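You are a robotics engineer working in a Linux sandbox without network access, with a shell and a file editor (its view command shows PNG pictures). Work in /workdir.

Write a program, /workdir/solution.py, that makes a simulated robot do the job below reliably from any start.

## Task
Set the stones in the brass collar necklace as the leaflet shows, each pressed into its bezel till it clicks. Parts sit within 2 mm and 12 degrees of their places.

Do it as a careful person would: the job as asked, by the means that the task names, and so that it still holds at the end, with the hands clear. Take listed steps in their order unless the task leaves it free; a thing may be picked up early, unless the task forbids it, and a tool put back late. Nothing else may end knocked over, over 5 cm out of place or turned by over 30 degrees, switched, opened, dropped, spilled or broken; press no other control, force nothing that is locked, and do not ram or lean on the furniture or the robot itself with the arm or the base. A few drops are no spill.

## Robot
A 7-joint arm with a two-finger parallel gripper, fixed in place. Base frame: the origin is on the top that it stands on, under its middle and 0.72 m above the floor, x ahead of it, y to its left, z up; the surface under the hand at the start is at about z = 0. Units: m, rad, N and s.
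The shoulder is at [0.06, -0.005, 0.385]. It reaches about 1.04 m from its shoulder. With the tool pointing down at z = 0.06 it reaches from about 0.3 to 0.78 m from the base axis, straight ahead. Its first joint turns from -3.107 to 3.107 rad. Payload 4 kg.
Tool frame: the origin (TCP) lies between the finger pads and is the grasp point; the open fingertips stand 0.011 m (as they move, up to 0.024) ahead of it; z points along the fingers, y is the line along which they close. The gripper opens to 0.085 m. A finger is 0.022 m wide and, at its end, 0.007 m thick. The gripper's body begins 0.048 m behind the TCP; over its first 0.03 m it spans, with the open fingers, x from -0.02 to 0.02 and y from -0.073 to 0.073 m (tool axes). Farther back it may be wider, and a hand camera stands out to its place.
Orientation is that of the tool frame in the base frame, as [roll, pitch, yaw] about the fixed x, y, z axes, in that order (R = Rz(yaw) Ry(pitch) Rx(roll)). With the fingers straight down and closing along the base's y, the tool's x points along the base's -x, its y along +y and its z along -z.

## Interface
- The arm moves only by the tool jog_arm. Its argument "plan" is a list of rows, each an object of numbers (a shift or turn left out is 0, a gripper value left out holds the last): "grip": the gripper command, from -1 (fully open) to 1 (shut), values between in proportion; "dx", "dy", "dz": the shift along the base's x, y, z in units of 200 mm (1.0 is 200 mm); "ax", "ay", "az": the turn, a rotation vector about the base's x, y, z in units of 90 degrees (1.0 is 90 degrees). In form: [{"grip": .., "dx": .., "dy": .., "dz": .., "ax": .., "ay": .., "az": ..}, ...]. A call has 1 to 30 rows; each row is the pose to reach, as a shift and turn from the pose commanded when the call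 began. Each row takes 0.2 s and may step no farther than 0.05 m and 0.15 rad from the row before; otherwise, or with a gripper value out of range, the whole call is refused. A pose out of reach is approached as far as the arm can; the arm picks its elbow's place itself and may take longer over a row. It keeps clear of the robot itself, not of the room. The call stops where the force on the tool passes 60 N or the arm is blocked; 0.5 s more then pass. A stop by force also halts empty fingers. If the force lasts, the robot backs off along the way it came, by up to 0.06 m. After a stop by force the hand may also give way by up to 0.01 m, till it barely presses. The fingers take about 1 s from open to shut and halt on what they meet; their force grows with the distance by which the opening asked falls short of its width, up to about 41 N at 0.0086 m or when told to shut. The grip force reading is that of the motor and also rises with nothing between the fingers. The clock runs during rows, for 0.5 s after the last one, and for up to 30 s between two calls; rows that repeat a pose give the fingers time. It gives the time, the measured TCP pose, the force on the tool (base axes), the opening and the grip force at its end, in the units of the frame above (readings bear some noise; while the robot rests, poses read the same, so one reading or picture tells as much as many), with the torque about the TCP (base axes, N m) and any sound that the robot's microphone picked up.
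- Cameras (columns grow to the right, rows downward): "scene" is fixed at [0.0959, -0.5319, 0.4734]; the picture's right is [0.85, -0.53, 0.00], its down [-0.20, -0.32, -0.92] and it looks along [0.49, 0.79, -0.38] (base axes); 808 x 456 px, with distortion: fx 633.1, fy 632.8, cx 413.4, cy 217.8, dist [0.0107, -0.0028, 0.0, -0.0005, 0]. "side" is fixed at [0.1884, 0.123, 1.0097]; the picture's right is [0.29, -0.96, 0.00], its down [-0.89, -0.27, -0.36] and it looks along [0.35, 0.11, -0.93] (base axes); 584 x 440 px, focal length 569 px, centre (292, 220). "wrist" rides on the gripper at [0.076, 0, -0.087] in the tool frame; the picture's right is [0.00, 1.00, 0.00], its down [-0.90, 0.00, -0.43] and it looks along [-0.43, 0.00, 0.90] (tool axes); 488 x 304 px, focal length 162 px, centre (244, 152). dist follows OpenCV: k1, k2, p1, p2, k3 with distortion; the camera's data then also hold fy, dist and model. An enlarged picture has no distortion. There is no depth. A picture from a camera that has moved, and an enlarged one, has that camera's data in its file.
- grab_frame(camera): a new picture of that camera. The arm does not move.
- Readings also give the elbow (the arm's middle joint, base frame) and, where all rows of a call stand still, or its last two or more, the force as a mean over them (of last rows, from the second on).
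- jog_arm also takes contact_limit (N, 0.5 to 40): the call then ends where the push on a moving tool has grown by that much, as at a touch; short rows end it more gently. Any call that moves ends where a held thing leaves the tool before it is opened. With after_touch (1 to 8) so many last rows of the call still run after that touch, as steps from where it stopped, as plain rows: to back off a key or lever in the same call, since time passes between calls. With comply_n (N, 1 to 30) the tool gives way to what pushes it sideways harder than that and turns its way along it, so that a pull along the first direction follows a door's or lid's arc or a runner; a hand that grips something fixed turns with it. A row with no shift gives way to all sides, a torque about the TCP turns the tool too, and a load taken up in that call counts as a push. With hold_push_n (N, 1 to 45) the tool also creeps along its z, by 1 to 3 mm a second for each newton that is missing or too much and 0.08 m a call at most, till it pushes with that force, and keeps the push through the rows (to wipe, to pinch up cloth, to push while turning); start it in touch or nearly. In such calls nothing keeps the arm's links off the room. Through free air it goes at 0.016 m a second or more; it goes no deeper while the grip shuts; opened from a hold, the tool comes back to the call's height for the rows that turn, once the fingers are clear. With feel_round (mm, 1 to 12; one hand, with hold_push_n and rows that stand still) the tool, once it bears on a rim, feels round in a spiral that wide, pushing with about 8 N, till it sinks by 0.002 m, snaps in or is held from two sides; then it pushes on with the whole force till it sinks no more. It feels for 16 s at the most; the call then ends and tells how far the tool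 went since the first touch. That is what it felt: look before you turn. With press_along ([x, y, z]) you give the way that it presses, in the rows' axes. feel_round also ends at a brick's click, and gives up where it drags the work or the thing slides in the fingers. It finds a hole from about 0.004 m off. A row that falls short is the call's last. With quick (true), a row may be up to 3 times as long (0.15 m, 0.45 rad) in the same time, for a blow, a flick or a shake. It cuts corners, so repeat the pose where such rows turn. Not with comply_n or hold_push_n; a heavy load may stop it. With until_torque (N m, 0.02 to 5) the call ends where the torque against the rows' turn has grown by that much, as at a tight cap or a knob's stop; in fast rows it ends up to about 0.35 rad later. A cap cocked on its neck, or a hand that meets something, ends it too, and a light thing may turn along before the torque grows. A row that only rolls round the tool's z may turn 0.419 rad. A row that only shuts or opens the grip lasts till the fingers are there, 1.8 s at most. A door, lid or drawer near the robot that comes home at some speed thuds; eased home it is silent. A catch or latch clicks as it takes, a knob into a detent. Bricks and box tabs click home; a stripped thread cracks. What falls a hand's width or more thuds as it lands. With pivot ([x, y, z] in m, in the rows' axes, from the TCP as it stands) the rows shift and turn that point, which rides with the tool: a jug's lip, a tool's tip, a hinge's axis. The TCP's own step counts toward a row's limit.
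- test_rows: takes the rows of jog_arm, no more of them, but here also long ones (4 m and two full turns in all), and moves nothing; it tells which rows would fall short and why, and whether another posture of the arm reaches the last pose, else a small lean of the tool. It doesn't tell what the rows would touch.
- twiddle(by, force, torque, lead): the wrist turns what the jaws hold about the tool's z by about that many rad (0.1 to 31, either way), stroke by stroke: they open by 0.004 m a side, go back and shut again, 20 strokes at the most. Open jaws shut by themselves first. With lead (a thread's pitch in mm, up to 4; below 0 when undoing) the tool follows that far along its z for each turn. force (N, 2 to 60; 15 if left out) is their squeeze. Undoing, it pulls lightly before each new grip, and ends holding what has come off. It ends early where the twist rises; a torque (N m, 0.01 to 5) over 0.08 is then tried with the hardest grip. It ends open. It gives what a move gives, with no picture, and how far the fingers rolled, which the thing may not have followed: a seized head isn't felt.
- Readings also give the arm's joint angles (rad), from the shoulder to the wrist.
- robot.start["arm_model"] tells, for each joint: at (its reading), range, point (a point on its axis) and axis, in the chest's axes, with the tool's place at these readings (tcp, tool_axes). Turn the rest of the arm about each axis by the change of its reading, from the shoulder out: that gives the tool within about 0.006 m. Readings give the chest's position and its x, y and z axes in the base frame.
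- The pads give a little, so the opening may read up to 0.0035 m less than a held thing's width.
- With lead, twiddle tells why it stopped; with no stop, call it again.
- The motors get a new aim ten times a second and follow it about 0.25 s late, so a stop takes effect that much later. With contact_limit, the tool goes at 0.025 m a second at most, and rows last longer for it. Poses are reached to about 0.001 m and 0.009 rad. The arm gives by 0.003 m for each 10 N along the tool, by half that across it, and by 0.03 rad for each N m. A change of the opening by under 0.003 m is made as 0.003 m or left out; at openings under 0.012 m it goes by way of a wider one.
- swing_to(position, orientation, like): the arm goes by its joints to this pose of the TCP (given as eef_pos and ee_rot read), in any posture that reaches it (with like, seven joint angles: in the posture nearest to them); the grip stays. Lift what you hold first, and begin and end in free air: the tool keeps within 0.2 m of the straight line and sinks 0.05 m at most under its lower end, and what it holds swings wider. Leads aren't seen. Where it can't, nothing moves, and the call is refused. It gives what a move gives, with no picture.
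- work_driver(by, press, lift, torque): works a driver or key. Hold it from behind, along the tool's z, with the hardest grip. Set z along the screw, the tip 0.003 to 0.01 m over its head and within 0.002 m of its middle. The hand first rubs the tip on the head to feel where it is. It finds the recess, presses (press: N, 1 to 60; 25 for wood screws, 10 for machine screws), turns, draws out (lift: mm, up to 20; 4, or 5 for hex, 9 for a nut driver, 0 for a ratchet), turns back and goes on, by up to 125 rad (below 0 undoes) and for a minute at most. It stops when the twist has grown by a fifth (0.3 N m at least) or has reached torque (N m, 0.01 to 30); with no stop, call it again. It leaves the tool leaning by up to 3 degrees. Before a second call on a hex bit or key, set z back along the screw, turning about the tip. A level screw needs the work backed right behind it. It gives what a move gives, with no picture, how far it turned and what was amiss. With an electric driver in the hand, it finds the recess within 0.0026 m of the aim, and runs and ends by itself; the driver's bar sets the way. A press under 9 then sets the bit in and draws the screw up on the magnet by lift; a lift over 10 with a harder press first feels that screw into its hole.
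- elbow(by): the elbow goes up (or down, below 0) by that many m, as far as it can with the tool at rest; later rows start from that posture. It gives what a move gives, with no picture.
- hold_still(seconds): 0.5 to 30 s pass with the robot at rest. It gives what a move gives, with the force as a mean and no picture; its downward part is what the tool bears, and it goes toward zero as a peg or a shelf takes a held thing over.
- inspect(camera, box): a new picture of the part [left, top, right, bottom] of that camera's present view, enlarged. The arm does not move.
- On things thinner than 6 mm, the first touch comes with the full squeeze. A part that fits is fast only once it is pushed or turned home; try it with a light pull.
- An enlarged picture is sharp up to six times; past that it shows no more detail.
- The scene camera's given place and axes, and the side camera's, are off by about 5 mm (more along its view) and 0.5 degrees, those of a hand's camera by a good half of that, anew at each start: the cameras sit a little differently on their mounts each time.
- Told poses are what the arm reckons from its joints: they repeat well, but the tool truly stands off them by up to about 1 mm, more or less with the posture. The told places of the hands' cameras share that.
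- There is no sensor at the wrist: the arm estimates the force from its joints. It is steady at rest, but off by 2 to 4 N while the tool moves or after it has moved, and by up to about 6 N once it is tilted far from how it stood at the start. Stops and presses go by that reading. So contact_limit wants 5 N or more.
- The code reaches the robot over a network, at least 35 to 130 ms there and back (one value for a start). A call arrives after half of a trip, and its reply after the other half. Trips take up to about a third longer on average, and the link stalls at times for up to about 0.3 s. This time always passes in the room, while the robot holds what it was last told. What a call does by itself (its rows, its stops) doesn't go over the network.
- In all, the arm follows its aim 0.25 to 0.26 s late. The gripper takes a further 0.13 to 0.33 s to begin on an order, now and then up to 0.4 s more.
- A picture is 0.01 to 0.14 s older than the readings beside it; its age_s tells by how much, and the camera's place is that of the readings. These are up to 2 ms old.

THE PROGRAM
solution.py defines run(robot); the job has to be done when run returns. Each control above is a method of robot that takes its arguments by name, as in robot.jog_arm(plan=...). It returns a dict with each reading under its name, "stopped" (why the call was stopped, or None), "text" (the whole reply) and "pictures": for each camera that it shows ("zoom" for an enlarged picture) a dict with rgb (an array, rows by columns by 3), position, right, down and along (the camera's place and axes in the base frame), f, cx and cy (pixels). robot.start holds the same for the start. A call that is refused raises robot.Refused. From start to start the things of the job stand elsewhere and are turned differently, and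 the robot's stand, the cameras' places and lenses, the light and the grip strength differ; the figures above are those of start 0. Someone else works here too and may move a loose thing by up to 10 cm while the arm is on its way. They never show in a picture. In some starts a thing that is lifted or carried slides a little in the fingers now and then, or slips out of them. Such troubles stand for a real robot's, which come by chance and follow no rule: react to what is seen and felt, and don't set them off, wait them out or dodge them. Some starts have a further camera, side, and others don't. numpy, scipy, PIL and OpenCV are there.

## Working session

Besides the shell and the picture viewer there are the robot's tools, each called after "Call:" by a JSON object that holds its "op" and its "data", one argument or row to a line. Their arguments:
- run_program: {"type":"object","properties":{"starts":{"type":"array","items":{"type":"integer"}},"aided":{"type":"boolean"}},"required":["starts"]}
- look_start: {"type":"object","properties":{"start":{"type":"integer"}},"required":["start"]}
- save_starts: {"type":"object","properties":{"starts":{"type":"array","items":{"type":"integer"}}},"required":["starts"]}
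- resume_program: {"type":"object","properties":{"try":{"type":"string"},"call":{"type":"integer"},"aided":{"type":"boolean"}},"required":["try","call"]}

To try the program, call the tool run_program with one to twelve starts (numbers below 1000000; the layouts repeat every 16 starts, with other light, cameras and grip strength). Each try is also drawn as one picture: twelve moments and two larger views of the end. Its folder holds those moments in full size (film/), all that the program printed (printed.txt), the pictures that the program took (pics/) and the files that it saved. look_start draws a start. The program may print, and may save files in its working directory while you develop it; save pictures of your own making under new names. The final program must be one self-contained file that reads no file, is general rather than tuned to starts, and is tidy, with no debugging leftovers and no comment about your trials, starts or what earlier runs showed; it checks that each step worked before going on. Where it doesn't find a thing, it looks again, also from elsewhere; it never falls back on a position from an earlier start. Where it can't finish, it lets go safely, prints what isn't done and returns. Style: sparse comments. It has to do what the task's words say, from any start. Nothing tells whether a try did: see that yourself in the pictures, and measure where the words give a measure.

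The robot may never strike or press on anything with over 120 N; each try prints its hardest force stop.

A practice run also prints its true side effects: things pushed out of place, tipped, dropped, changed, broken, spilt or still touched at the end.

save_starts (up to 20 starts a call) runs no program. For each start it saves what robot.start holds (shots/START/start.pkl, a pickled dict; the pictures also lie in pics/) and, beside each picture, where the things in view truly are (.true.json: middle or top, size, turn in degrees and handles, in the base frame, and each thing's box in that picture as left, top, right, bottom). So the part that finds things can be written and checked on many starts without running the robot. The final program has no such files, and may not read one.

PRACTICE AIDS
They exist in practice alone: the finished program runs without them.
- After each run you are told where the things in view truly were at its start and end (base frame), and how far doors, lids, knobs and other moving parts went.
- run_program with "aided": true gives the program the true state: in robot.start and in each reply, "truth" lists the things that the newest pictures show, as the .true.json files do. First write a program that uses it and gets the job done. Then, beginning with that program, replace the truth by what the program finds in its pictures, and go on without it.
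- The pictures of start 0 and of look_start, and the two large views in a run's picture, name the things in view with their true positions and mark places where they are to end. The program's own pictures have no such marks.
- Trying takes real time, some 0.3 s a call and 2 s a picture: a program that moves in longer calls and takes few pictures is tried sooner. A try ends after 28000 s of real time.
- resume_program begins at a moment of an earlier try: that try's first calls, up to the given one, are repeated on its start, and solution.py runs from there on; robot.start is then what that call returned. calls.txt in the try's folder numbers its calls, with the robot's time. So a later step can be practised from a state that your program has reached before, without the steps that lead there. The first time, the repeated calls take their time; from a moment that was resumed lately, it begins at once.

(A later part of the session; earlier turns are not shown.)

```bash
cd /workdir; cat src/f_set.py src/g_run.py src/z_dbg.py
```

```text
class Setter(Bench):
    """Picks the stones up and presses them into their bezels."""

    def __init__(self, robot):
        super().__init__(robot)
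        self.load = None

    # Planning

    def set_options(self, bezel, yaw):
        """(cost, heading) for setting a stone held at that yaw from the hand's heading."""
        seat = bezel.pose(self.collar)
        count = SYMMETRY[bezel.shape] or 24
        opening = stone_width(bezel.shape, yaw) + 5 * MM
        obstacles = self.obstacles(bezel)
        obstacles = obstacles[np.linalg.norm(obstacles - seat[:3], axis=1) < 0.06]
        options = []
        for heading in seat[3] - yaw + np.arange(count) * 2 * np.pi / count:
            pose = Pose(seat[:3] + UP * (SEAT + BITE + TIP), heading)
            if self.allowed(pose) and self.allowed(self.top_pose(seat[:3], heading)):
                room = finger_clearance(pose, opening, obstacles) if len(obstacles) else 1.0
                options.append((np.log1p(max(0, 4 - room / MM) ** 2 / 8) + max(0, abs(self.arm.twist(pose)) - 2), pose))
        return options

    def turning(self, start, goal):
        return abs(self.arm.twist(goal) - self.arm.twist(start))

    def plan_grasp(self, stone, bezel):
        """The best grasp, its opening, and whether the stone can go straight to the bezel from it."""
        obstacles = self.obstacles(stone)
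        now = self.arm.pose
        best = None
        for yaw in grip_yaws(stone.shape):
            heading = stone.pose[3] - yaw
            onward = [] if stone.askew or stone.shape == "round" else self.set_options(bezel, yaw)
            for pitch, spare in product((0, 0.15, -0.15, 0.25, -0.25, 0.4, -0.4, 0.55, -0.55, 0.7, -0.7), (10, 5)):
                opening = stone_width(stone.shape, yaw) + spare * MM
                pose = grasp_pose(stone, heading, pitch, 2 * MM if stone.askew else BITE)
                if not (self.allowed(pose, opening) and self.allowed(pose.at_height(self.cruise), opening)):
                    continue
                direct = (not pitch and not stone.askew and (stone.shape == "round" or bool(onward))
                          and self.allowed(self.top_pose(stone.pose[:3], heading)))
                cost = (max(0, 3 - finger_clearance(pose, opening, obstacles) / MM) * 2 + 0.1 * (10 - spare)
                        + 0.2 * self.turning(now, pose) + max(0, abs(self.arm.twist(pose)) - 2) + 3 * abs(pitch))
                cost += min((c + 0.2 * self.turning(pose, goal) for c, goal in onward), default=0) if direct else 6
                if best is None or cost < best[0]:
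                    best = (cost, pose, opening, direct)
        return best[1:] if best else (None, None, False)

    # Picking

    def look_down(self, stone, bezel):
        """Views the stone from above; gives it as found there and the line of sight, or None."""
        arm = self.arm
        for _ in range(3):
            grasp, opening, _ = self.plan_grasp(stone, bezel)
            point = stone.pose[:3]
            heading = grasp.heading if grasp else arm.pose.heading
            pose = self.top_pose(point, heading)
            if not self.allowed(pose):
                pose = self.viewpoint(point, 0.16, heading)
            arm.set_opening(opening or 0.03, now=False)
            if pose is None or not self.travel(pose):
                return None
            view = arm.zoom(ring(point + UP * 0.008, 0.04))
            self.note_stones(view, point, 0.05)
            found = [other for other in self.stones if other.colour == stone.colour
                     and np.linalg.norm((other.pose - stone.pose)[:2]) < 0.04]
            if not found:
                trace("  gone from the top view")  #dbg
                return None
            seen = min(found, key=lambda other: np.linalg.norm(other.pose[:3] - point))
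            seen.pose, edges = fine_stone(view, seen.shape, seen.pose)
            if seen.shape == "round":
                seen.pose[3] = stone.pose[3]
            seen.askew = stone.askew or edges < 0.75 or self.on_plate(point)
            stone = seen
            grasp = self.plan_grasp(stone, bezel)[0]
            trace("  top", local(self.tray, stone.pose[:3]) * 1e3, round(np.degrees(wrap(stone.pose[3] - self.tray[3])), 1), "edges", edges)  #dbg
            if grasp is None or (abs(wrap(grasp.heading - heading)) < 0.3 and np.linalg.norm(stone.pose[:3] - point) < 0.008):
                break
        return stone, (view.p, stone.pose[:3] + UP * 0.006)

    def look_ahead(self, stone, top):
        """Finds the stone again from over it, and its height; False if it is not there any more."""
        def on_sight(level):
            camera, point = top
            return np.r_[(camera + (point - camera) * (level + 0.006 - camera[2]) / (point - camera)[2])[:2], level, stone.pose[3]]

        view = self.arm.zoom(ring(stone.pose[:3] + UP * 0.006, 0.024))
        slopes = view.slopes(likeness(view.rgb, stone.colour), view.scale(stone.pose[:3]) * 0.8 * MM)
        points = silhouette(view, stone.shape, stone.pose)
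        pose, response = fit_outline(view, slopes, falling, stone.pose, points, (5 * MM, 5 * MM, 0, 0, 0), 13)
        if response.mean() < (0.1 if stone.colour == "white" else 0.25):
            trace("  gone from the slant view", response.mean())  #dbg
            return False
        pose, edges = fine_stone(view, stone.shape, pose)
        point, miss = triangulate(top, (view.p, pose[:3] + UP * 0.006), top[1][2], 3 * MM)
        trace("  slant", (point - UP * 0.006 - stone.pose[:3]) * 1e3, "z", (point[2] - 0.006 - self.felt) * 1e3, "miss", miss * 1e3, "yaw", np.degrees(pose[3] - stone.pose[3]), "edges", edges, "con", response.mean())  #dbg
        if miss > 2.5 * MM:
            return False
        level = self.ground(point)
        stone.pose = np.r_[point - UP * 0.006, stone.pose[3]]
        if abs(stone.pose[2] - level) < 1.5 * MM:
            stone.pose[2] = (stone.pose[2] + level) / 2
        stone.askew |= edges < 0.6
        return True

    def held_pose(self):
        arm = self.arm
        return np.r_[arm.p + arm.R @ self.load.foot, arm.pose.heading + self.load.yaw]

    def holding(self):
        if self.load and self.arm.width < self.load.width - 4 * MM:
            trace("  LOST", self.arm.width, local(self.tray, self.arm.p) * 1e3, self.arm.state["stopped"])  #dbg
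            self.load = None
        return self.load is not None

    def see_held(self, view):
        """How far the held stone is seen from where it was thought to be, in the tool frame, and its turn."""
        expected = self.held_pose()
        pose, edges = fine_stone(view, self.load.shape, expected, 2 * MM)
        return (pose - expected)[:3] @ self.arm.R, pose[3] - expected[3], edges

    def pick(self, stone, bezel):
        arm = self.arm
        sighting = self.look_down(stone, bezel)
        if sighting is None:
            self.forget(stone)
            return False
        stone, top = sighting
        grasp, opening, direct = self.plan_grasp(stone, bezel)
        if grasp is None:
            self.forget(stone, for_good=True)
            return False
        arm.set_opening(opening, now=False)
        hover = grasp.at_height(max(grasp.p[2], self.felt + TIP + 5 * MM) + 0.016)
        if not self.travel(hover) or not self.look_ahead(stone, top):
            return False
        direct &= not stone.askew
        grasp = grasp_pose(stone, grasp.heading, grasp.pitch, BITE if direct else 2 * MM)
        trace("  grasp", "twist", round(np.degrees(arm.twist(grasp))), "pitch", grasp.pitch, "opening", opening, "direct", direct)  #dbg
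        arm.move(grasp.at_height(hover.p[2]))
        arm.move(grasp, stride=0.005, contact_limit=10)
        arm.rest()
        if np.linalg.norm(arm.p - grasp.p) > 2.5 * MM:
            trace("  descent stopped", (arm.p - grasp.p) * 1e3, arm.state["force"])  #dbg
            stone.askew = True
            arm.move(hover)
            return False
        yaw = wrap(stone.pose[3] - arm.pose.heading)
        width = stone_width(stone.shape, yaw)
        before = arm.p  #dbg
        arm.set_opening(0.0)
        foot = (stone.pose[:3] - arm.p) @ arm.R * [1, 0, 1]
        trace("  closed", arm.width * 1e3, "of", width * 1e3, "foot", foot * 1e3, "F", arm.state["grasp_force"], "moved", (arm.p - before) * 1e3)  #dbg
        self.stones.remove(stone)
        self.load = Load(stone.colour, foot, yaw, grasp.pitch, min(width, 14 * MM), direct and abs(arm.width - width) < 1.5 * MM)
        arm.move(grasp.at_height(self.cruise), stride=0.015)
        if self.holding() and self.load.true:
            shift, turn, edges = self.see_held(arm.zoom(ring(self.held_pose()[:3] + UP * 0.006, 0.02)))
            trace("  held", shift * 1e3, round(np.degrees(turn), 1), "edges", edges)  #dbg
            self.load.true = np.linalg.norm(shift) < 1.2 * MM and edges > 0.5
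            self.load.foot += shift
            self.load.yaw += turn
        return self.holding()

    def forget(self, stone, for_good=False):
        self.stones = [other for other in self.stones if other is not stone]
        if for_good:
            self.mirages.append((stone.colour, stone.pose[:3]))

    # Putting down

    def pose_for(self, foot, heading):
        """The pose that has the held stone's foot at that point."""
        return Pose(foot - hand_axes(heading, self.load.pitch) @ self.load.foot, heading, self.load.pitch)

    def let_go(self, spare):
        arm = self.arm
        arm.set_opening(arm.width + spare)
        self.load = None
        arm.move(arm.pose.at_height(arm.p[2] + 0.018), stride=0.01)

    def put_down(self, bezel):
        """Stands the held stone on the felt, turned so that it can be taken squarely."""
        arm, load = self.arm, self.load
        obstacles = self.obstacles()
        options = []
        for x, y in ((0, 0.035), (0.025, 0.06), (-0.025, 0.06), (0.14, 0.06), (-0.14, 0.06), (0.125, 0.015), (-0.125, 0.015)):
            spot = place(self.tray, [x, y, 0])[0]
            room = np.linalg.norm((obstacles - spot)[:, :2], axis=1).min()
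            for turn in np.arange(24) * np.pi / 12:
                pose = self.pose_for(spot, self.collar[3] + turn - load.yaw)
                if self.allowed(pose, margin=0.008) and self.allowed(pose.at_height(self.cruise)):
                    unaligned = abs(np.sin(turn)) * (load.shape in ("oval", "drop"))
                    cost = 200 * max(0, 0.03 - room) + 5 * abs(x) + unaligned + 0.2 * self.turning(arm.pose, pose)
                    options.append((cost, pose))
        if not options:
            raise GiveUp("there is no room to put a stone down")
        pose = min(options, key=lambda option: option[0])[1]
        if not self.travel(pose.shifted(UP * 0.012)) or not self.holding():
            return
        arm.move(pose.shifted(-UP * 4 * MM), stride=0.002, contact_limit=6)
        trace("  put down", (arm.p - pose.p) * 1e3, arm.state["force"], arm.state["stopped"])  #dbg
        if self.holding():
            stood = self.held_pose()
            stood[2] = self.felt
            self.stones.append(Stone(load.colour, stood))
            self.let_go(10 * MM)

    # Setting

    def sight_bezel(self, bezel, points, reach):
        view = self.arm.zoom(points)
        found = find_bezels(view, self.collar, [bezel], reach)
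        if not found:
            return view, None
        return view, (view.p, view.on_level(found[bezel], self.collar[2] + BEZEL_FLOOR))

    def aim(self, bezel, heading):
        """The bezel's floor, seen from above and from the side, with a last look at the held stone."""
        arm = self.arm
        floor = bezel.pose(self.collar)[:3] + UP * BEZEL_FLOOR
        if not self.travel(self.top_pose(floor, heading)) or not self.holding():
            return None
        view, top = self.sight_bezel(bezel, ring(floor, 0.023), 3 * MM)
        if top is None:
            trace("  bezel not seen from the top")  #dbg
            self.refind_collar()
            return None
        trace("  collar shift", (top[1] - floor) * 1e3)  #dbg
        self.collar = self.collar + np.r_[(top[1] - floor)[:2], 0, 0]
        floor = top[1]
        length = stone_width(bezel.shape, self.load.yaw + np.pi / 2)
        foot = floor - direction(heading) * (length - 3 * MM) + UP * 0.015
        if not arm.move(self.pose_for(foot, heading).at_height(self.cruise), self.pose_for(foot, heading)) or not self.holding():
            return None
        view, slant = self.sight_bezel(bezel, np.vstack([ring(floor, length / 2 + 0.004), ring(foot + UP * 0.008, length / 2 + 0.006)]), 2 * MM)
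        if slant is None or not self.holding():
            trace("  bezel not seen aslant")  #dbg
            return None
        shift, turn, edges = self.see_held(view)
        point, miss = triangulate(top, slant, floor[2], 1 * MM)
        trace("  aim", (point - floor) * 1e3, "miss", miss * 1e3, "held", shift * 1e3, round(np.degrees(turn), 1), "edges", edges)  #dbg
        if np.linalg.norm(shift) > 1 * MM or edges < 0.5:
            self.load.true = False
            return None
        return point if miss < 1 * MM else None

    def land(self, floor, heading):
        """Lowers the stone with a light push; True if it went in past the rim."""
        arm = self.arm
        felt = self.felt
        over = self.pose_for(np.r_[floor[:2], felt + RIM + 1.5 * MM], heading)
        arm.move(over.at_height(arm.p[2]))
        if not arm.settle(over, 0.45 * MM) or not self.holding():
            return False
        arm.aim_p = np.r_[arm.aim_p[:2], over.p[2]]
        base = arm.push
        for depth in (2.5, 2.0):
            arm.nudge(-UP * depth * MM, stride=0.001)
            foot = self.held_pose()[:3]
            trace("   land", (foot - np.r_[floor[:2], felt]) * 1e3, "F", np.array(arm.state["force"]) - [0, 0, base])  #dbg
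        return self.held_pose()[2] - felt < RIM - 0.7 * MM

    def press(self, lowest, limit):
        """Pushes down bit by bit till the snap is heard, then takes the load off."""
        arm = self.arm
        snaps = arm.snaps
        for _ in range(10):
            arm.nudge(-UP * 2 * MM, stride=0.001)
            trace("   press", (arm.p[2] - self.felt) * 1e3, arm.state["force"], arm.snaps)  #dbg
            if arm.snaps > snaps or arm.push > limit or arm.p[2] < lowest or arm.state["stopped"]:
                break
        depth = arm.p[2]
        arm.nudge(UP * max(0, depth - arm.aim_p[2] - 0.5 * MM), stride=0.003)
        return depth

    def press_from_top(self, bezel, heading):
        """Presses a stone that lies in its bezel home with the shut fingers."""
        arm = self.arm
        top = bezel.pose(self.collar)[:3] + UP * (SEAT + STONE_HEIGHT + TIP_SHUT)
        arm.set_opening(0.0)
        arm.move(Pose(top + UP * 7 * MM, heading))
        arm.move(Pose(top, heading), stride=0.001, contact_limit=6)
        trace("  top press from", (arm.p - top) * 1e3)  #dbg
        depth = self.press(top[2] - 3 * MM, 32) if arm.p[2] < top[2] + 2.6 * MM else np.inf
        arm.move(Pose(top + UP * 0.012, heading))
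        return depth - top[2]

    def insert(self, bezel):
        arm = self.arm
        snaps = arm.snaps
        for attempt in range(5):
            options = self.set_options(bezel, self.load.yaw)
            if not options or not self.load.true:
                return
            heading = min(options, key=lambda option: option[0] + 0.2 * self.turning(arm.pose, option[1]))[1].heading
            floor = self.aim(bezel, heading)
            if floor is not None and self.land(floor, heading):
                break
            if not self.holding():
                return
            arm.move(arm.pose.at_height(max(arm.p[2], self.cruise)), stride=0.01)
        else:
            return
        if arm.snaps == snaps:
            self.press(self.felt + RIM + TIP - 0.3 * MM, 27)
        stone = Stone(bezel.colour, self.held_pose(), askew=True)
        self.let_go(5 * MM)
        sunk = arm.snaps > snaps or self.press_from_top(bezel, heading) < -1.2 * MM
        bezel.done = arm.snaps > snaps
        bezel.filled = sunk or bezel.done
        if not bezel.filled:
            self.stones.append(stone)

    def fill(self, bezel):
        arm = self.arm
        near = None
        for attempt in range(4):
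            if not self.holding():
                stone = self.locate(bezel.colour, bezel.pose(self.collar)[:3] if near is None else near)
                if stone is None:
                    return
                trace(round(arm.state["clock"]), "PICK", bezel.colour, bezel.at[:2] * 1e3, "attempt", attempt)  #dbg
                near = stone.pose[:3]
                if not self.pick(stone, bezel):
                    continue
            if self.load.true:
                self.insert(bezel)
            if self.holding():
                self.put_down(bezel)
            if bezel.filled:
                trace("  DONE" if bezel.done else "  FILLED WITHOUT SNAP")  #dbg
                return
            near = arm.p

    def refind_collar(self):
        if not self.sight_collar(0.13):
            raise GiveUp("the collar was lost from sight")


def run(robot):
    job = Setter(robot)
    try:
        job.find_collar()
        job.touch_felt()
        job.calibrate()
        job.survey()
        for step in range(len(LEAFLET)):
            for bezel in job.bezels:
                if bezel.step == step:
                    job.fill(bezel)
    except GiveUp as trouble:
        print("Gave up:", trouble)
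    job.arm.move(job.arm.pose.at_height(0.2))
    print("done", sum(bezel.done for bezel in job.bezels))


import pickle, time
np.set_printoptions(precision=2, suppress=True, linewidth=200)
_log = open("log.txt", "w")
def trace(*a):
    print(*[round(float(x), 4) if isinstance(x, (float, np.floating)) else x for x in a], file=_log, flush=True)
```

```bash
cd /workdir; cat src/b_vision.py
```

```text
def sample(image, uv, outside=0):
    flat = (uv - 0.5).astype(np.float32).reshape(-1, uv.shape[-2], 2)
    values = cv2.remap(image, flat, None, cv2.INTER_LINEAR, borderValue=(outside,) * 4)
    return values.reshape(uv.shape[:-1] + image.shape[2:])


def ramp(value, low, high):
    return np.clip((value - low) / (high - low), 0, 1).astype(np.float32)


class View:
    """A picture and its camera; mount corrects the told pose (shift and turn, camera axes)."""

    def __init__(self, picture, mount=np.zeros(6)):
        self.picture = picture
        self.rgb = np.asarray(picture["rgb"], np.float32)
        self.size = np.array(self.rgb.shape[1::-1])
        self.f = picture["f"]
        self.centre = np.array([picture["cx"], picture["cy"]])
        self.told = Rotation.from_matrix(np.array([picture[k] for k in ("right", "down", "along")]).T)
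        self.remount(mount)

    def remount(self, mount):
        self.p = np.asarray(self.picture["position"]) + self.told.apply(mount[:3])
        self.R = (self.told * Rotation.from_rotvec(mount[3:])).as_matrix()
        return self

    def project(self, points):
        q = (points - self.p) @ self.R
        uv = self.centre + self.f * q[..., :2] / np.maximum(q[..., 2:], 1e-3)
        return np.clip(uv, -1e4, 1e4)

    def sees(self, points, margin=2):
        uv = self.project(points)
        return np.all((uv > margin) & (uv < self.size - margin), -1)

    def scale(self, point):
        """Pixels per metre at that point."""
        return self.f / ((point - self.p) @ self.R[:, 2])

    def on_level(self, uv, z):
        ray = self.R @ np.r_[(uv - self.centre) / self.f, 1]
        return self.p + ray * (z - self.p[2]) / ray[2]

    def slopes(self, channels, sigma):
        """Gradient images, scaled so that a step of height one gives one."""
        sigma = max(sigma, 0.8)
        smooth = cv2.GaussianBlur(channels, (0, 0), sigma) * np.float32(2.5 * sigma)
        return np.gradient(smooth, axis=1), np.gradient(smooth, axis=0)


class Plan:
    """A level rectangle in a frame's axes, onto which pictures are rectified."""

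    def __init__(self, frame, x_range, y_range, cell):
        self.frame, self.cell, self.corner = frame, cell, np.array([x_range[0], y_range[0]])
        self.x, self.y = np.meshgrid(np.arange(*x_range, cell), np.arange(*y_range, cell))
        flat = np.c_[self.x.ravel(), self.y.ravel(), np.zeros(self.x.size)]
        self.points = place(frame, flat).reshape(self.x.shape + (3,))

    def draw(self, view, image):
        return sample(image, view.project(self.points))


def brass_mask(rgb):
    r, b = rgb[..., 0], rgb[..., 2]
    return np.maximum(ramp((r - b) / (r + b + 20), 0.22, 0.42), ramp(r, 170, 230))


def climb(score, start, span, counts=7, rounds=3):
    """Maximises score(poses) on a grid about start that shrinks from round to round."""
    best, span = np.array(start, float), np.array(span, float)
    axes = [np.linspace(-1, 1, n) if s else [0.0] for s, n in np.broadcast(span, counts)]
    grid = np.array(list(product(*axes)))
    for _ in range(rounds):
        poses = best + grid * span
        values = score(poses)
        best = poses[values.argmax()]
        span = span * 2.4 / (np.asarray(counts) - 1)
    return best, float(values.max())


def collar_template(plan, bezels, yaw):
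    x, y, _ = local(np.r_[0, 0, 0, yaw], plan.points).transpose(2, 0, 1)
    y = y + PLATE_CIRCLE[0]
    from_neck, from_middle = np.hypot(x, y - NECK_CIRCLE[0]), np.hypot(x, y - PLATE_CIRCLE[0])
    image = ((from_middle < PLATE_CIRCLE[1]) & (from_neck > NECK_CIRCLE[1])).astype(np.float32)
    for bezel in bezels:
        hole = place([0, 0, 0, yaw], outline(bezel.shape)[0] + bezel.at - [0, PLATE_CIRCLE[0], 0])
        corners = np.round((hole[:, :2] - plan.corner) / plan.cell * 16).astype(np.int32)
        cv2.fillConvexPoly(image, corners, 0.4 if bezel.filled else 0.0, shift=4)
    return cv2.GaussianBlur(image, (0, 0), 0.8)


def match_collar(view, bezels, felt, centre, reach, cell, yaws):
    """The collar's pose, to a cell or so, and its correlation with the picture."""
    half = 0.096
    span = (-reach - half, reach + half)
    plan = Plan(np.r_[centre[:2], felt + BEZEL_FLOOR, 0], span, span, cell)
    patch = Plan(np.zeros(4), (-half, half), (-half, half), cell)
    shine = np.sqrt(np.maximum(view.rgb @ np.float32([1, 0.5, -0.7]), 0))
    blur = max(0.3, 0.4 * cell * view.scale(plan.frame[:3]))
    image = plan.draw(view, cv2.GaussianBlur(shine, (0, 0), min(blur, 4)))
    image[~view.sees(plan.points)] = 7
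    image += np.indices(image.shape).sum(0) % 2 * np.float32(0.5)
    best = (None, -1.0)
    for yaw in yaws:
        fit = cv2.matchTemplate(image, collar_template(patch, bezels, yaw), cv2.TM_CCOEFF_NORMED)
        _, value, _, spot = cv2.minMaxLoc(fit)
        if value > best[1]:
            middle = centre[:2] + np.array(spot) * cell - reach
            origin = place(np.r_[middle, felt, yaw], [0, -PLATE_CIRCLE[0], 0])[0]
            best = (np.r_[origin, yaw], value)
    return best


def fit_outline(view, slopes, rate, pose, points, span, counts=7):
    """Moves the pose till its outline lies on the picture's edges; span is (x, y, z, yaw, swelling)."""
    uv = view.project(place(pose, points))
    tangents = np.roll(uv, -1, 0) - np.roll(uv, 1, 0)
    normals = tangents[:, ::-1] * [1, -1] / (np.linalg.norm(tangents, axis=1)[:, None] + 1e-9)
    normals *= np.sign(np.sum(normals * (uv - uv.mean(0))))
    swell = normals * view.scale(pose[:3])

    def response(poses):
        at = view.project(place(poses[..., :4], points)) + swell * poses[..., 4, None, None]
        return rate(sum(sample(slope, at).reshape(at.shape[:-1] + (-1,)) * normals[:, [k]]
                        for k, slope in enumerate(slopes)))

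    best, _ = climb(lambda poses: response(poses).mean(-1), np.r_[pose, 0], span, counts)
    return best[:4], response(best)


def rising(slope):
    return slope[..., 0]


def falling(slope):
    return -slope[..., 0]


def changing(slope):
    size = np.linalg.norm(slope, axis=-1)
    return size / (size + 0.3)


def find_bezels(view, collar, bezels, reach):
    """Where the dark floors of these bezels are seen: {bezel: pixel of its middle}."""
    mask = brass_mask(view.rgb)
    scale = view.scale(place(collar, bezels[0].at)[0])
    coarse, fine = view.slopes(mask, scale * 0.9 * MM), view.slopes(mask, scale * 0.25 * MM)
    found = {}
    for bezel in bezels:
        girdle, normals = outline(bezel.shape)
        pose = bezel.pose(collar)
        # The floor is bounded by the rim's top on the near side and by the wall's foot beyond.
        near = ((local(pose, view.p) - girdle) * normals).sum(1) > 0
        edge = girdle + normals * BEZEL_PLAY + np.where(near, RIM, BEZEL_FLOOR)[:, None] * UP
        if view.sees(place(pose, edge)).all():
            pose, _ = fit_outline(view, coarse, rising, pose, edge, (reach, reach, 0, 0, 0), 11)
            pose, response = fit_outline(view, fine, rising, pose, edge, (0.8 * MM, 0.8 * MM, 0, 0, 1 * MM), 9)
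            if np.mean(response > 0.2) > 0.8:
                found[bezel] = view.project(pose[:3] + UP * BEZEL_FLOOR)
    return found


def fit_collar(view, collar, found):
    """The collar's pose from the bezels found, and how many of them agree with it."""
    seen = np.array([view.on_level(uv, collar[2] + BEZEL_FLOOR)[:2] for uv in found.values()])
    model = np.array([bezel.at for bezel in found])

    def misfit(xy_yaw):
        return place(np.insert(xy_yaw, 2, 0), model)[:, :2] - seen

    def residual(xy_yaw):
        return np.r_[misfit(xy_yaw).ravel() / (0.15 * MM), (xy_yaw[2] - collar[3]) / 0.01]

    best = least_squares(residual, collar[[0, 1, 3]], loss="soft_l1").x
    return np.insert(best, 2, collar[2]), int(np.sum(np.linalg.norm(misfit(best), axis=1) < 0.8 * MM))


def fit_mount(sightings, collar):
    """The wrist camera's mounting error and the collar's pose, from several views of the bezels."""
    def residual(v):
        pose = collar + np.insert(v[6:9], 2, 0) * MM
        parts = [v[:3] / 3, v[3:6] / 6, v[9:10] / 5, v[10:] / 0.2]
        for (view, found), sag in zip(sightings, v[10:].reshape(-1, 3)):
            points = place(pose, [bezel.at * (1 + v[9] * MM) + UP * BEZEL_FLOOR for bezel in found]) + sag * MM
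            error = view.remount(v[:6] * MM).project(points) - np.array(list(found.values()))
            parts.append(error.ravel() / view.scale(points.mean(0)) / (0.2 * MM))
        return np.concatenate(parts)

    v = least_squares(residual, np.zeros(10 + 3 * len(sightings)), loss="soft_l1").x
    trace('  scale', v[9])  #dbg
    return v[:6] * MM, collar + np.insert(v[6:9], 2, 0) * MM


def likeness(rgb, colour):
    """How much each pixel looks like a stone of that colour."""
    hue, saturation, value = cv2.split(cv2.cvtColor(cv2.GaussianBlur(rgb, (0, 0), 0.7), cv2.COLOR_RGB2HSV))
    if colour == "white":
        return ramp(saturation, 0.36, 0.22) * value / np.float32(170)
    middle, spread, least = HUES[colour]
    off = abs((hue - middle + 180) % 360 - 180)
    return ramp(off, spread + 5, spread) * ramp(saturation * value / (value + 12), least, least + 0.15)


def spot_stones(view, frame, reach, colours):
    """Patches of stone colour and size round a point: (colour, position, strength)."""
    cell = 1 * MM
    span = (-reach - 0.02, reach + 0.02)
    plan = Plan(frame, span, span, cell)
    seen = view.sees(plan.points) & (np.hypot(plan.x, plan.y) < reach)
    radius = np.hypot(*np.mgrid[-20:21, -20:21]) * cell
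    spots = []
    for colour in colours:
        sizes = np.linalg.norm(outline(SHAPE[colour])[0], axis=1)
        image = plan.draw(view, likeness(view.rgb, colour))
        core, ring = (cv2.filter2D(image, -1, (part / part.sum()).astype(np.float32)) for part in
                      (radius < sizes.mean() - 0.5 * MM, abs(radius - sizes.max() - 5 * MM) < 2 * MM))
        strength = (core - 1.3 * ring) / np.maximum(core, 0.7)
        peaks = seen & (strength > 0.3) & (core == ndimage.maximum_filter(core, 13))
        for at in sorted(zip(*np.nonzero(peaks)), key=lambda at: -strength[at]):
            if all(np.linalg.norm(plan.points[at] - p) > 0.012 for c, p, _ in spots if c == colour):
                spots.append((colour, plan.points[at], float(strength[at])))
    return spots


def silhouette(view, shape, pose, count=56):
    """Evenly spaced points of a stone's body that lie on its outline in this view."""
    points = body(shape)
    uv = view.project(place(pose, points)).astype(np.float32)
    loop = cv2.convexHull(uv, returnPoints=False).ravel()
    loop = np.r_[loop, loop[0]]
    length = np.r_[0, np.cumsum(np.linalg.norm(np.diff(uv[loop], axis=0), axis=1))]
    marks = np.arange(count) * length[-1] / count
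    return np.array([np.interp(marks, length, points[loop, k]) for k in range(3)]).T


def rough_stone(view, colour, pose, reach):
    """A stone's pose from its colour patch, whichever way it is turned, and the patch's contrast."""
    shape = SHAPE[colour]
    slopes = view.slopes(likeness(view.rgb, colour), view.scale(pose[:3]) * 1 * MM)
    turns = np.arange(0, 2 * np.pi / SYMMETRY[shape] - 0.01, np.pi / 12) if SYMMETRY[shape] else [0.0]
    fits = []
    for turn in turns:
        start = pose + [0, 0, 0, turn]
        span = (reach, reach, 0, 0.13 * (shape != "round"), 0)
        fits.append(fit_outline(view, slopes, falling, start, silhouette(view, shape, start), span, (9, 9, 3, 5, 3)))
    pose, response = max(fits, key=lambda fit: fit[1].mean())
    return pose, float(response.mean())


def fine_stone(view, shape, pose, reach=1 * MM):
    """A stone's pose from its edges, and the share of its outline that shows as an edge."""
    light = np.log(view.rgb + 25)
    channels = light - np.float32(0.5) * light.mean(-1, keepdims=True)
    for sigma, span, turn in ((0.35 * MM, reach, 0.15), (0.2 * MM, 0.4 * MM, 0.04)):
        slopes = view.slopes(channels, view.scale(pose[:3]) * sigma)
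        spans = (span, span, 0, turn * (shape != "round"), 0.4 * MM)
        pose, response = fit_outline(view, slopes, changing, pose, silhouette(view, shape, pose), spans, (9, 9, 3, 7, 5))
    return pose, float(np.mean(response > 0.25))


def triangulate(top, slant, level, doubt):
    """Where two lines of sight, each (camera, point), meet; a point of the second."""
    def on_level(sight, z):
        camera, point = sight
        return camera + (point - camera) * (z - camera[2]) / (point[2] - camera[2])

    gap, higher = (on_level(top, z) - on_level(slant, z) for z in (level, level + 1 * MM))
    rate = (higher - gap) / MM
    point = on_level(slant, level - gap @ rate / (rate @ rate + (0.15 * MM / doubt) ** 2))
    return point, float(np.linalg.norm(point - on_level(top, point[2])))
```

```bash
cd /workdir/runs; for s in 2 3 5 8; do echo "=== $s"; grep -E "survey|PICK|LOST|NO ROUTE|TRAVEL FAILED|search|descent|top press|FILLED|>|gone|put down|DONE|not seen" 016_start$s/log.txt | cut -c1-260 | awk '/DONE/{printf " DONE\n"; next} {printf "%s%s", (NR>1 && prev!="done") ? "\n":"", $0}' | head -70; echo; done
```

```text
=== 2
      > mean force: [-0.51, -0.16, 0.27]
      > mean force: [-0.52, -0.16, 0.27]
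      > mean force: [-0.44, 0.47, -0.04]
      > mean force: [1.46, -1.05, 0.69]
      > mean force: [-0.5, 0.59, 0.66]
      > mean force: [0.8, -0.49, 0.63]
      > mean force: [1.16, -0.38, 0.62]
      > mean force: [-0.08, -0.67, -0.45]
      > mean force: [1.2, -0.23, 0.14]
      > mean force: [-1.52, 0.48, 0.63]
      > mean force: [-0.22, 0.02, 0.05]
      > mean force: [1.2, 1.85, 0.56]
survey 15 [('blue', -255.0, 18.0), ('green', -145.0, -43.0), ('red', -200.0, -43.0), ('red', -145.0, -103.0), ('teal', -255.0, -43.0), ('teal', -200.0, -103.0), ('white', -255.0, -103.0), ('white', -200.0, 18.0), ('blue', 200.0, -43.0), ('orange', 255.0, -43.0
60 PICK red [-66.2   4.2] attempt 0
      > mean force: [-0.01, 1.99, 1.38]
      > mean force: [-0.91, 0.16, 0.68]
      > mean force: [-0.93, 0.14, 0.68]
      > mean force: [-0.67, -0.21, 1.9]
      > mean force: [-0.68, -0.2, 1.92]
      > mean force: [0.74, 0.71, 0.73]
      > mean force: [-0.21, 0.59, 1.07]
      > mean force: [0.37, 0.08, 2.05]
      > mean force: [-0.68, -0.87, 2.02]
      > mean force: [-0.78, -1.69, 2.75] DONE

96 PICK white [-48.1 -13.9] attempt 0
      > mean force: [-1.16, -0.04, 1.17]
      > mean force: [-0.77, 0.25, 2.51]
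      > mean force: [-0.76, 0.24, 2.5]
      > mean force: [-0.69, -0.33, -0.04]
      > mean force: [-0.7, -0.32, -0.02]
  put down [-0.05  0.2  -0.72] [0.6, -0.9, 2.0] stopped in row 9: the force on the tool changed by as much as was asked; the commanded pose now lies on the row's line, as far along as the tool got
      > mean force: [0.79, -0.85, 1.84]
117 PICK white [-48.1 -13.9] attempt 1
      > mean force: [0.65, 0.05, 0.49]
      > mean force: [-0.06, 0.24, 1.92]
      > mean force: [-0.07, -0.1, 2.19]
      > mean force: [-0.07, -0.1, 2.18]
      > mean force: [-0.43, -0.3, -1.89]
      > mean force: [0.36, -0.01, 0.28]
      > mean force: [0.44, -0.38, 1.38]
      > mean force: [0.31, 0.5, 2.01]
      > mean force: [0.08, 0.21, 1.58]
      > mean force: [-0.2, 1.01, 4.53] DONE

153 PICK red [-25.3 -25.5] attempt 0
      > mean force: [-0.01, -0.35, -0.02]
      > mean force: [-0.01, 0.3, -0.21]
      > mean force: [0.42, 0.75, 1.09]
      > mean force: [0.26, 0.49, 0.95]
      > mean force: [0.96, 0.46, -0.75]
      > mean force: [0.36, -0.07, -0.18]
      > mean force: [-0.72, -0.13, 1.21]
      > mean force: [-0.51, -0.43, 1.92]
      > mean force: [0.06, -0.44, 1.26]
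      > mean force: [0.74, 0.23, 0.36]
      > mean force: [0.1, 0.8, 0.88] DONE

191 PICK white [  0.  -29.5] attempt 0
      > mean force: [0.41, 0.9, -0.32]
      > mean force: [-1.74, 0.48, 1.84]
      > mean force: [-0.6, 0.11, 0.56]
      > mean force: [-0.6, 0.11, 0.54]
      > mean force: [0.33, 1.3, -2.33]
      > mean force: [0.27, -1.81, -0.03]
      > mean force: [0.58, 0.7, 1.16]
      > mean force: [0.34, -0.49, 1.9]
      > mean force: [-0.29, -0.6, 1.89] DONE

226 PICK red [ 25.3 -25.5] attempt 0

=== 3
      > mean force: [0.6, 0.02, 1.13]
      > mean force: [0.62, 0.01, 1.13]
      > mean force: [0.21, -0.55, -0.5]
      > mean force: [0.08, 0.23, 0.06]
      > mean force: [-0.11, 0.35, -0.29]
      > mean force: [0.84, -0.7, 0.86]
      > mean force: [0.15, -0.34, 0.82]
      > mean force: [-0.17, -0.66, -0.48]
      > mean force: [-0.19, 0.01, -0.49]
      > mean force: [-0.27, -0.14, -0.21]
      > mean force: [-0.17, -0.85, 0.06]
      > mean force: [-0.16, 0.05, -0.15]
survey 17 [('blue', -255.0, 18.0), ('green', -144.0, -43.0), ('red', -144.0, -103.0), ('red', -200.0, -42.0), ('teal', -199.0, -104.0), ('teal', -255.0, -42.0), ('white', -255.0, -103.0), ('white', -199.0, 18.0), ('white', -90.0, -54.0), ('blue', 200.0, -42.0)
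62 PICK red [-66.2   4.2] attempt 0
      > mean force: [-0.19, -0.29, -0.37]
      > mean force: [-0.55, 0.59, 0.81]
      > mean force: [-0.48, 0.62, 0.7]
      > mean force: [-0.04, 0.12, 1.36]
      > mean force: [-0.05, 0.11, 1.36]
      > mean force: [-0.35, 0.63, -0.99]
      > mean force: [-0.15, 0.69, -0.75]
      > mean force: [-0.38, -0.53, -0.14]
      > mean force: [0.54, -0.25, 1.04]
      > mean force: [0.76, 0.14, 1.12]
      > mean force: [0.58, 0.34, 1.68] DONE

102 PICK white [-48.1 -13.9] attempt 0
      > mean force: [-0.19, -0.86, -0.9]
      > mean force: [-0.05, -0.23, 0.04]
      > mean force: [-0.24, 0.16, 0.38]
      > mean force: [-0.24, 0.15, 0.37]
      > mean force: [-0.81, -0.15, -0.91]
      > mean force: [-0.12, -0.55, -0.98]
      > mean force: [0.66, -0.19, -0.3]
      > mean force: [-0.77, 0.38, 1.72]
      > mean force: [-1.16, 0.03, 0.15]
      > mean force: [0.14, 0.51, 0.58]
      > mean force: [-0.32, 1.2, 2.52] DONE

140 PICK red [-25.3 -25.5] attempt 0
      > mean force: [-0.17, -0.45, -0.24]
      > mean force: [0.09, -1.01, -0.19]
      > mean force: [-0.31, -0.75, 0.83]
      > mean force: [-0.29, -0.73, 0.84]
      > mean force: [-0.44, 0.17, -0.37]
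      > mean force: [0.76, 1.33, -0.49]
      > mean force: [0.86, -0.12, 0.34]
      > mean force: [-0.03, -0.77, 0.55]
      > mean force: [0.65, 0.08, 0.39]
      > mean force: [0.88, 0.56, 0.44] DONE

176 PICK white [  0.  -29.5] attempt 0
      > mean force: [0.38, -0.64, -0.18]
      > mean force: [-0.57, 0.38, 0.15]
      > mean force: [-0.46, -0.04, -0.32]
      > mean force: [-0.49, -0.07, -0.3]
      > mean force: [-0.2, 1.16, -0.45]
      > mean force: [0.56, -0.38, -0.04]
      > mean force: [-0.25, -1.27, 0.69]
      > mean force: [0.43, -0.19, 1.13]
      > mean force: [-0.06, 0.31, 0.21]
      > mean force: [0.38, 0.27, 0.86] DONE

214 PICK red [ 25.3 -25.5] attempt 0
      > mean force: [0.85, 0.56, 0.18]
      > mean force: [-0.76, -0.09, 0.42]
      > mean force: [-0.75, -0.09, 0.41]
      > mean force: [0.56, -0.75, 1.29]
      > mean force: [0.57, -0.75, 1.29]
      > mean force: [-0.23, -0.66, -0.76]

=== 5
      > mean force: [0.45, 0.48, 0.91]
      > mean force: [0.45, 0.51, 0.94]
      > mean force: [-0.41, -0.73, 0.09]
      > mean force: [1.35, 0.32, -0.21]
      > mean force: [1.08, 2.35, 0.01]
      > mean force: [0.98, 0.65, 0.89]
      > mean force: [1.36, 0.72, 0.62]
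      > mean force: [0.09, 0.74, 0.46]
      > mean force: [0.79, -0.1, 0.2]
      > mean force: [0.08, 0.71, 0.49]
      > mean force: [1.34, 0.55, -0.55]
      > mean force: [0.88, 0.35, -0.08]
survey 15 [('blue', -255.0, 18.0), ('green', -144.0, -43.0), ('red', -200.0, -43.0), ('red', -144.0, -103.0), ('teal', -255.0, -43.0), ('teal', -200.0, -103.0), ('white', -255.0, -103.0), ('white', -200.0, 18.0), ('blue', 200.0, -43.0), ('orange', 145.0, -103.
57 PICK red [-66.2   4.2] attempt 0
      > mean force: [-0.22, 1.4, 0.0]
      > mean force: [0.18, 0.29, 0.95]
      > mean force: [0.88, 1.41, 0.97]
      > mean force: [0.85, 1.45, 1.08]
      > mean force: [0.84, 1.89, -1.08]
      > mean force: [0.5, 1.38, -0.02]
      > mean force: [0.53, 0.77, 1.62]
      > mean force: [0.33, 1.18, 1.84]
      > mean force: [0.54, 1.4, 2.31]
      > mean force: [0.69, 0.68, 3.36] DONE

94 PICK white [-48.1 -13.9] attempt 0
      > mean force: [-0.47, -0.31, 0.39]
      > mean force: [-1.2, 0.44, 0.64]
      > mean force: [0.76, 0.16, 1.39]
      > mean force: [0.82, 0.17, 1.57]
      > mean force: [1.19, 1.49, -1.16]
      > mean force: [1.02, 1.15, -0.85]
      > mean force: [0.41, 0.89, 0.85]
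      > mean force: [0.35, 1.54, 1.61]
      > mean force: [1.35, 1.2, 0.69]
      > mean force: [0.28, 1.17, 2.9] DONE

130 PICK red [-25.3 -25.5] attempt 0
      > mean force: [0.35, 0.54, 0.15]
      > mean force: [1.3, 0.38, 0.71]
      > mean force: [1.27, 0.67, 1.92]
      > mean force: [1.27, 0.68, 1.93]
      > mean force: [0.49, 0.29, -0.82]
      > mean force: [-0.09, 1.87, 0.35]
      > mean force: [-0.65, 0.53, 1.46]
      > mean force: [1.02, -0.82, 1.01]
      > mean force: [0.68, 0.54, 0.76]
      > mean force: [1.28, 0.6, 1.47]
      > mean force: [-0.01, 0.23, 2.35] DONE

165 PICK white [  0.  -29.5] attempt 0
      > mean force: [0.14, 0.41, 0.14]
      > mean force: [0.25, 1.51, -0.04]
      > mean force: [-0.43, 1.7, 1.05]
      > mean force: [-0.36, 1.72, 1.18]
      > mean force: [0.93, 1.22, -0.29]
      > mean force: [0.22, -0.1, -0.06]
      > mean force: [1.0, 1.14, 0.51]
      > mean force: [0.84, 0.88, 1.31]
      > mean force: [0.68, 0.55, 1.74] DONE

199 PICK red [ 25.3 -25.5] attempt 0
      > mean force: [1.59, 1.44, -0.23]
      > mean force: [-0.17, -0.46, 0.78]
      > mean force: [0.77, 0.35, 0.25]
      > mean force: [0.76, 0.02, 1.45]
      > mean force: [0.79, 0.02, 1.74]
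  put down [-0.27  0.07  0.16] [0.3, -0.5, 2.2] stopped in row 9: the force on the tool changed by as much as was asked; the commanded pose now lies on the row's line, as far along as the tool got
      > mean force: [0.16, -0.27, 1.71]
223 PICK red [ 25.3 -25.5] attempt 1

=== 8
      > mean force: [-1.04, 0.47, 1.58]
      > mean force: [-1.02, 0.47, 1.55]
      > mean force: [0.21, 0.54, 0.45]
      > mean force: [0.01, 1.29, 0.3]
      > mean force: [-0.61, 1.16, 1.32]
      > mean force: [-0.39, 1.59, 0.99]
      > mean force: [-0.26, -0.37, 1.17]
      > mean force: [0.01, -0.23, 1.03]
      > mean force: [-1.09, 1.28, 1.91]
      > mean force: [-0.71, 1.48, -0.07]
      > mean force: [-1.24, -0.47, 0.41]
      > mean force: [-1.79, 1.01, 0.78]
survey 15 [('blue', -255.0, 18.0), ('green', -144.0, -43.0), ('red', -144.0, -103.0), ('red', -200.0, -42.0), ('teal', -200.0, -103.0), ('teal', -255.0, -42.0), ('white', -255.0, -103.0), ('white', -200.0, 18.0), ('blue', 201.0, -43.0), ('orange', 145.0, -104.
59 PICK red [-66.2   4.2] attempt 0
      > mean force: [-0.95, 0.08, -0.64]
      > mean force: [-0.75, 0.09, 1.89]
      > mean force: [-1.49, 0.34, 1.64]
      > mean force: [-1.48, 0.31, 1.74]
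      > mean force: [-1.48, 1.29, 1.73]
      > mean force: [-0.71, 0.4, 1.95]
      > mean force: [-0.26, 0.6, 0.52]
      > mean force: [-0.96, 1.51, 1.22]
      > mean force: [-1.07, 0.37, 1.52]
      > mean force: [-0.51, 0.67, 1.14]
      > mean force: [0.66, 0.35, 0.12]
      > mean force: [-1.94, 0.28, 1.26] DONE

101 PICK white [-48.1 -13.9] attempt 0
      > mean force: [-0.49, 0.26, 1.11]
      > mean force: [-1.23, 0.3, 0.88]
      > mean force: [-1.54, 1.35, 1.22]
      > mean force: [-1.61, 1.2, 1.32]
      > mean force: [-1.29, 0.75, 1.91]
      > mean force: [0.14, 1.21, 1.34]
      > mean force: [-0.52, 1.79, 1.47]
      > mean force: [-1.83, 0.99, 1.71]
      > mean force: [-1.8, 0.73, 1.3]
      > mean force: [-1.21, -0.19, 1.66] DONE

136 PICK red [-25.3 -25.5] attempt 0
      > mean force: [-0.33, 1.07, 0.63]
      > mean force: [-0.81, 1.78, 1.62]
      > mean force: [-1.42, 0.24, 2.18]
      > mean force: [-1.41, 0.31, 2.38]
      > mean force: [-0.57, 1.51, 0.6]
      > mean force: [-1.19, 1.12, 0.89]
      > mean force: [-0.22, 1.44, 2.33]
      > mean force: [-0.5, 0.7, 1.6]
      > mean force: [-0.65, 0.75, 0.06]
      > mean force: [0.07, 0.62, 0.96] DONE

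170 PICK white [  0.  -29.5] attempt 0
      > mean force: [-0.46, 2.12, 2.44]
      > mean force: [-0.39, 1.48, 1.93]
      > mean force: [-0.65, 0.55, 1.2]
      > mean force: [-0.6, 0.54, 1.2]
      > mean force: [0.18, 1.12, 1.75]
      > mean force: [-0.89, 0.27, 0.65]
      > mean force: [-0.03, -0.08, 0.9]
      > mean force: [-1.03, 1.32, 1.21]
      > mean force: [-1.11, 1.51, 0.59]
      > mean force: [-0.49, 0.37, 1.69]
      > mean force: [-0.74, 1.19, 1.51] DONE

209 PICK red [ 25.3 -25.5] attempt 0
      > mean force: [-1.76, 1.46, 0.86]
      > mean force: [-1.69, 1.65, 0.82]
      > mean force: [-1.46, 0.78, 1.97]
      > mean force: [-1.46, 0.78, 1.97]
      > mean force: [-2.06, 1.02, 0.28]
```

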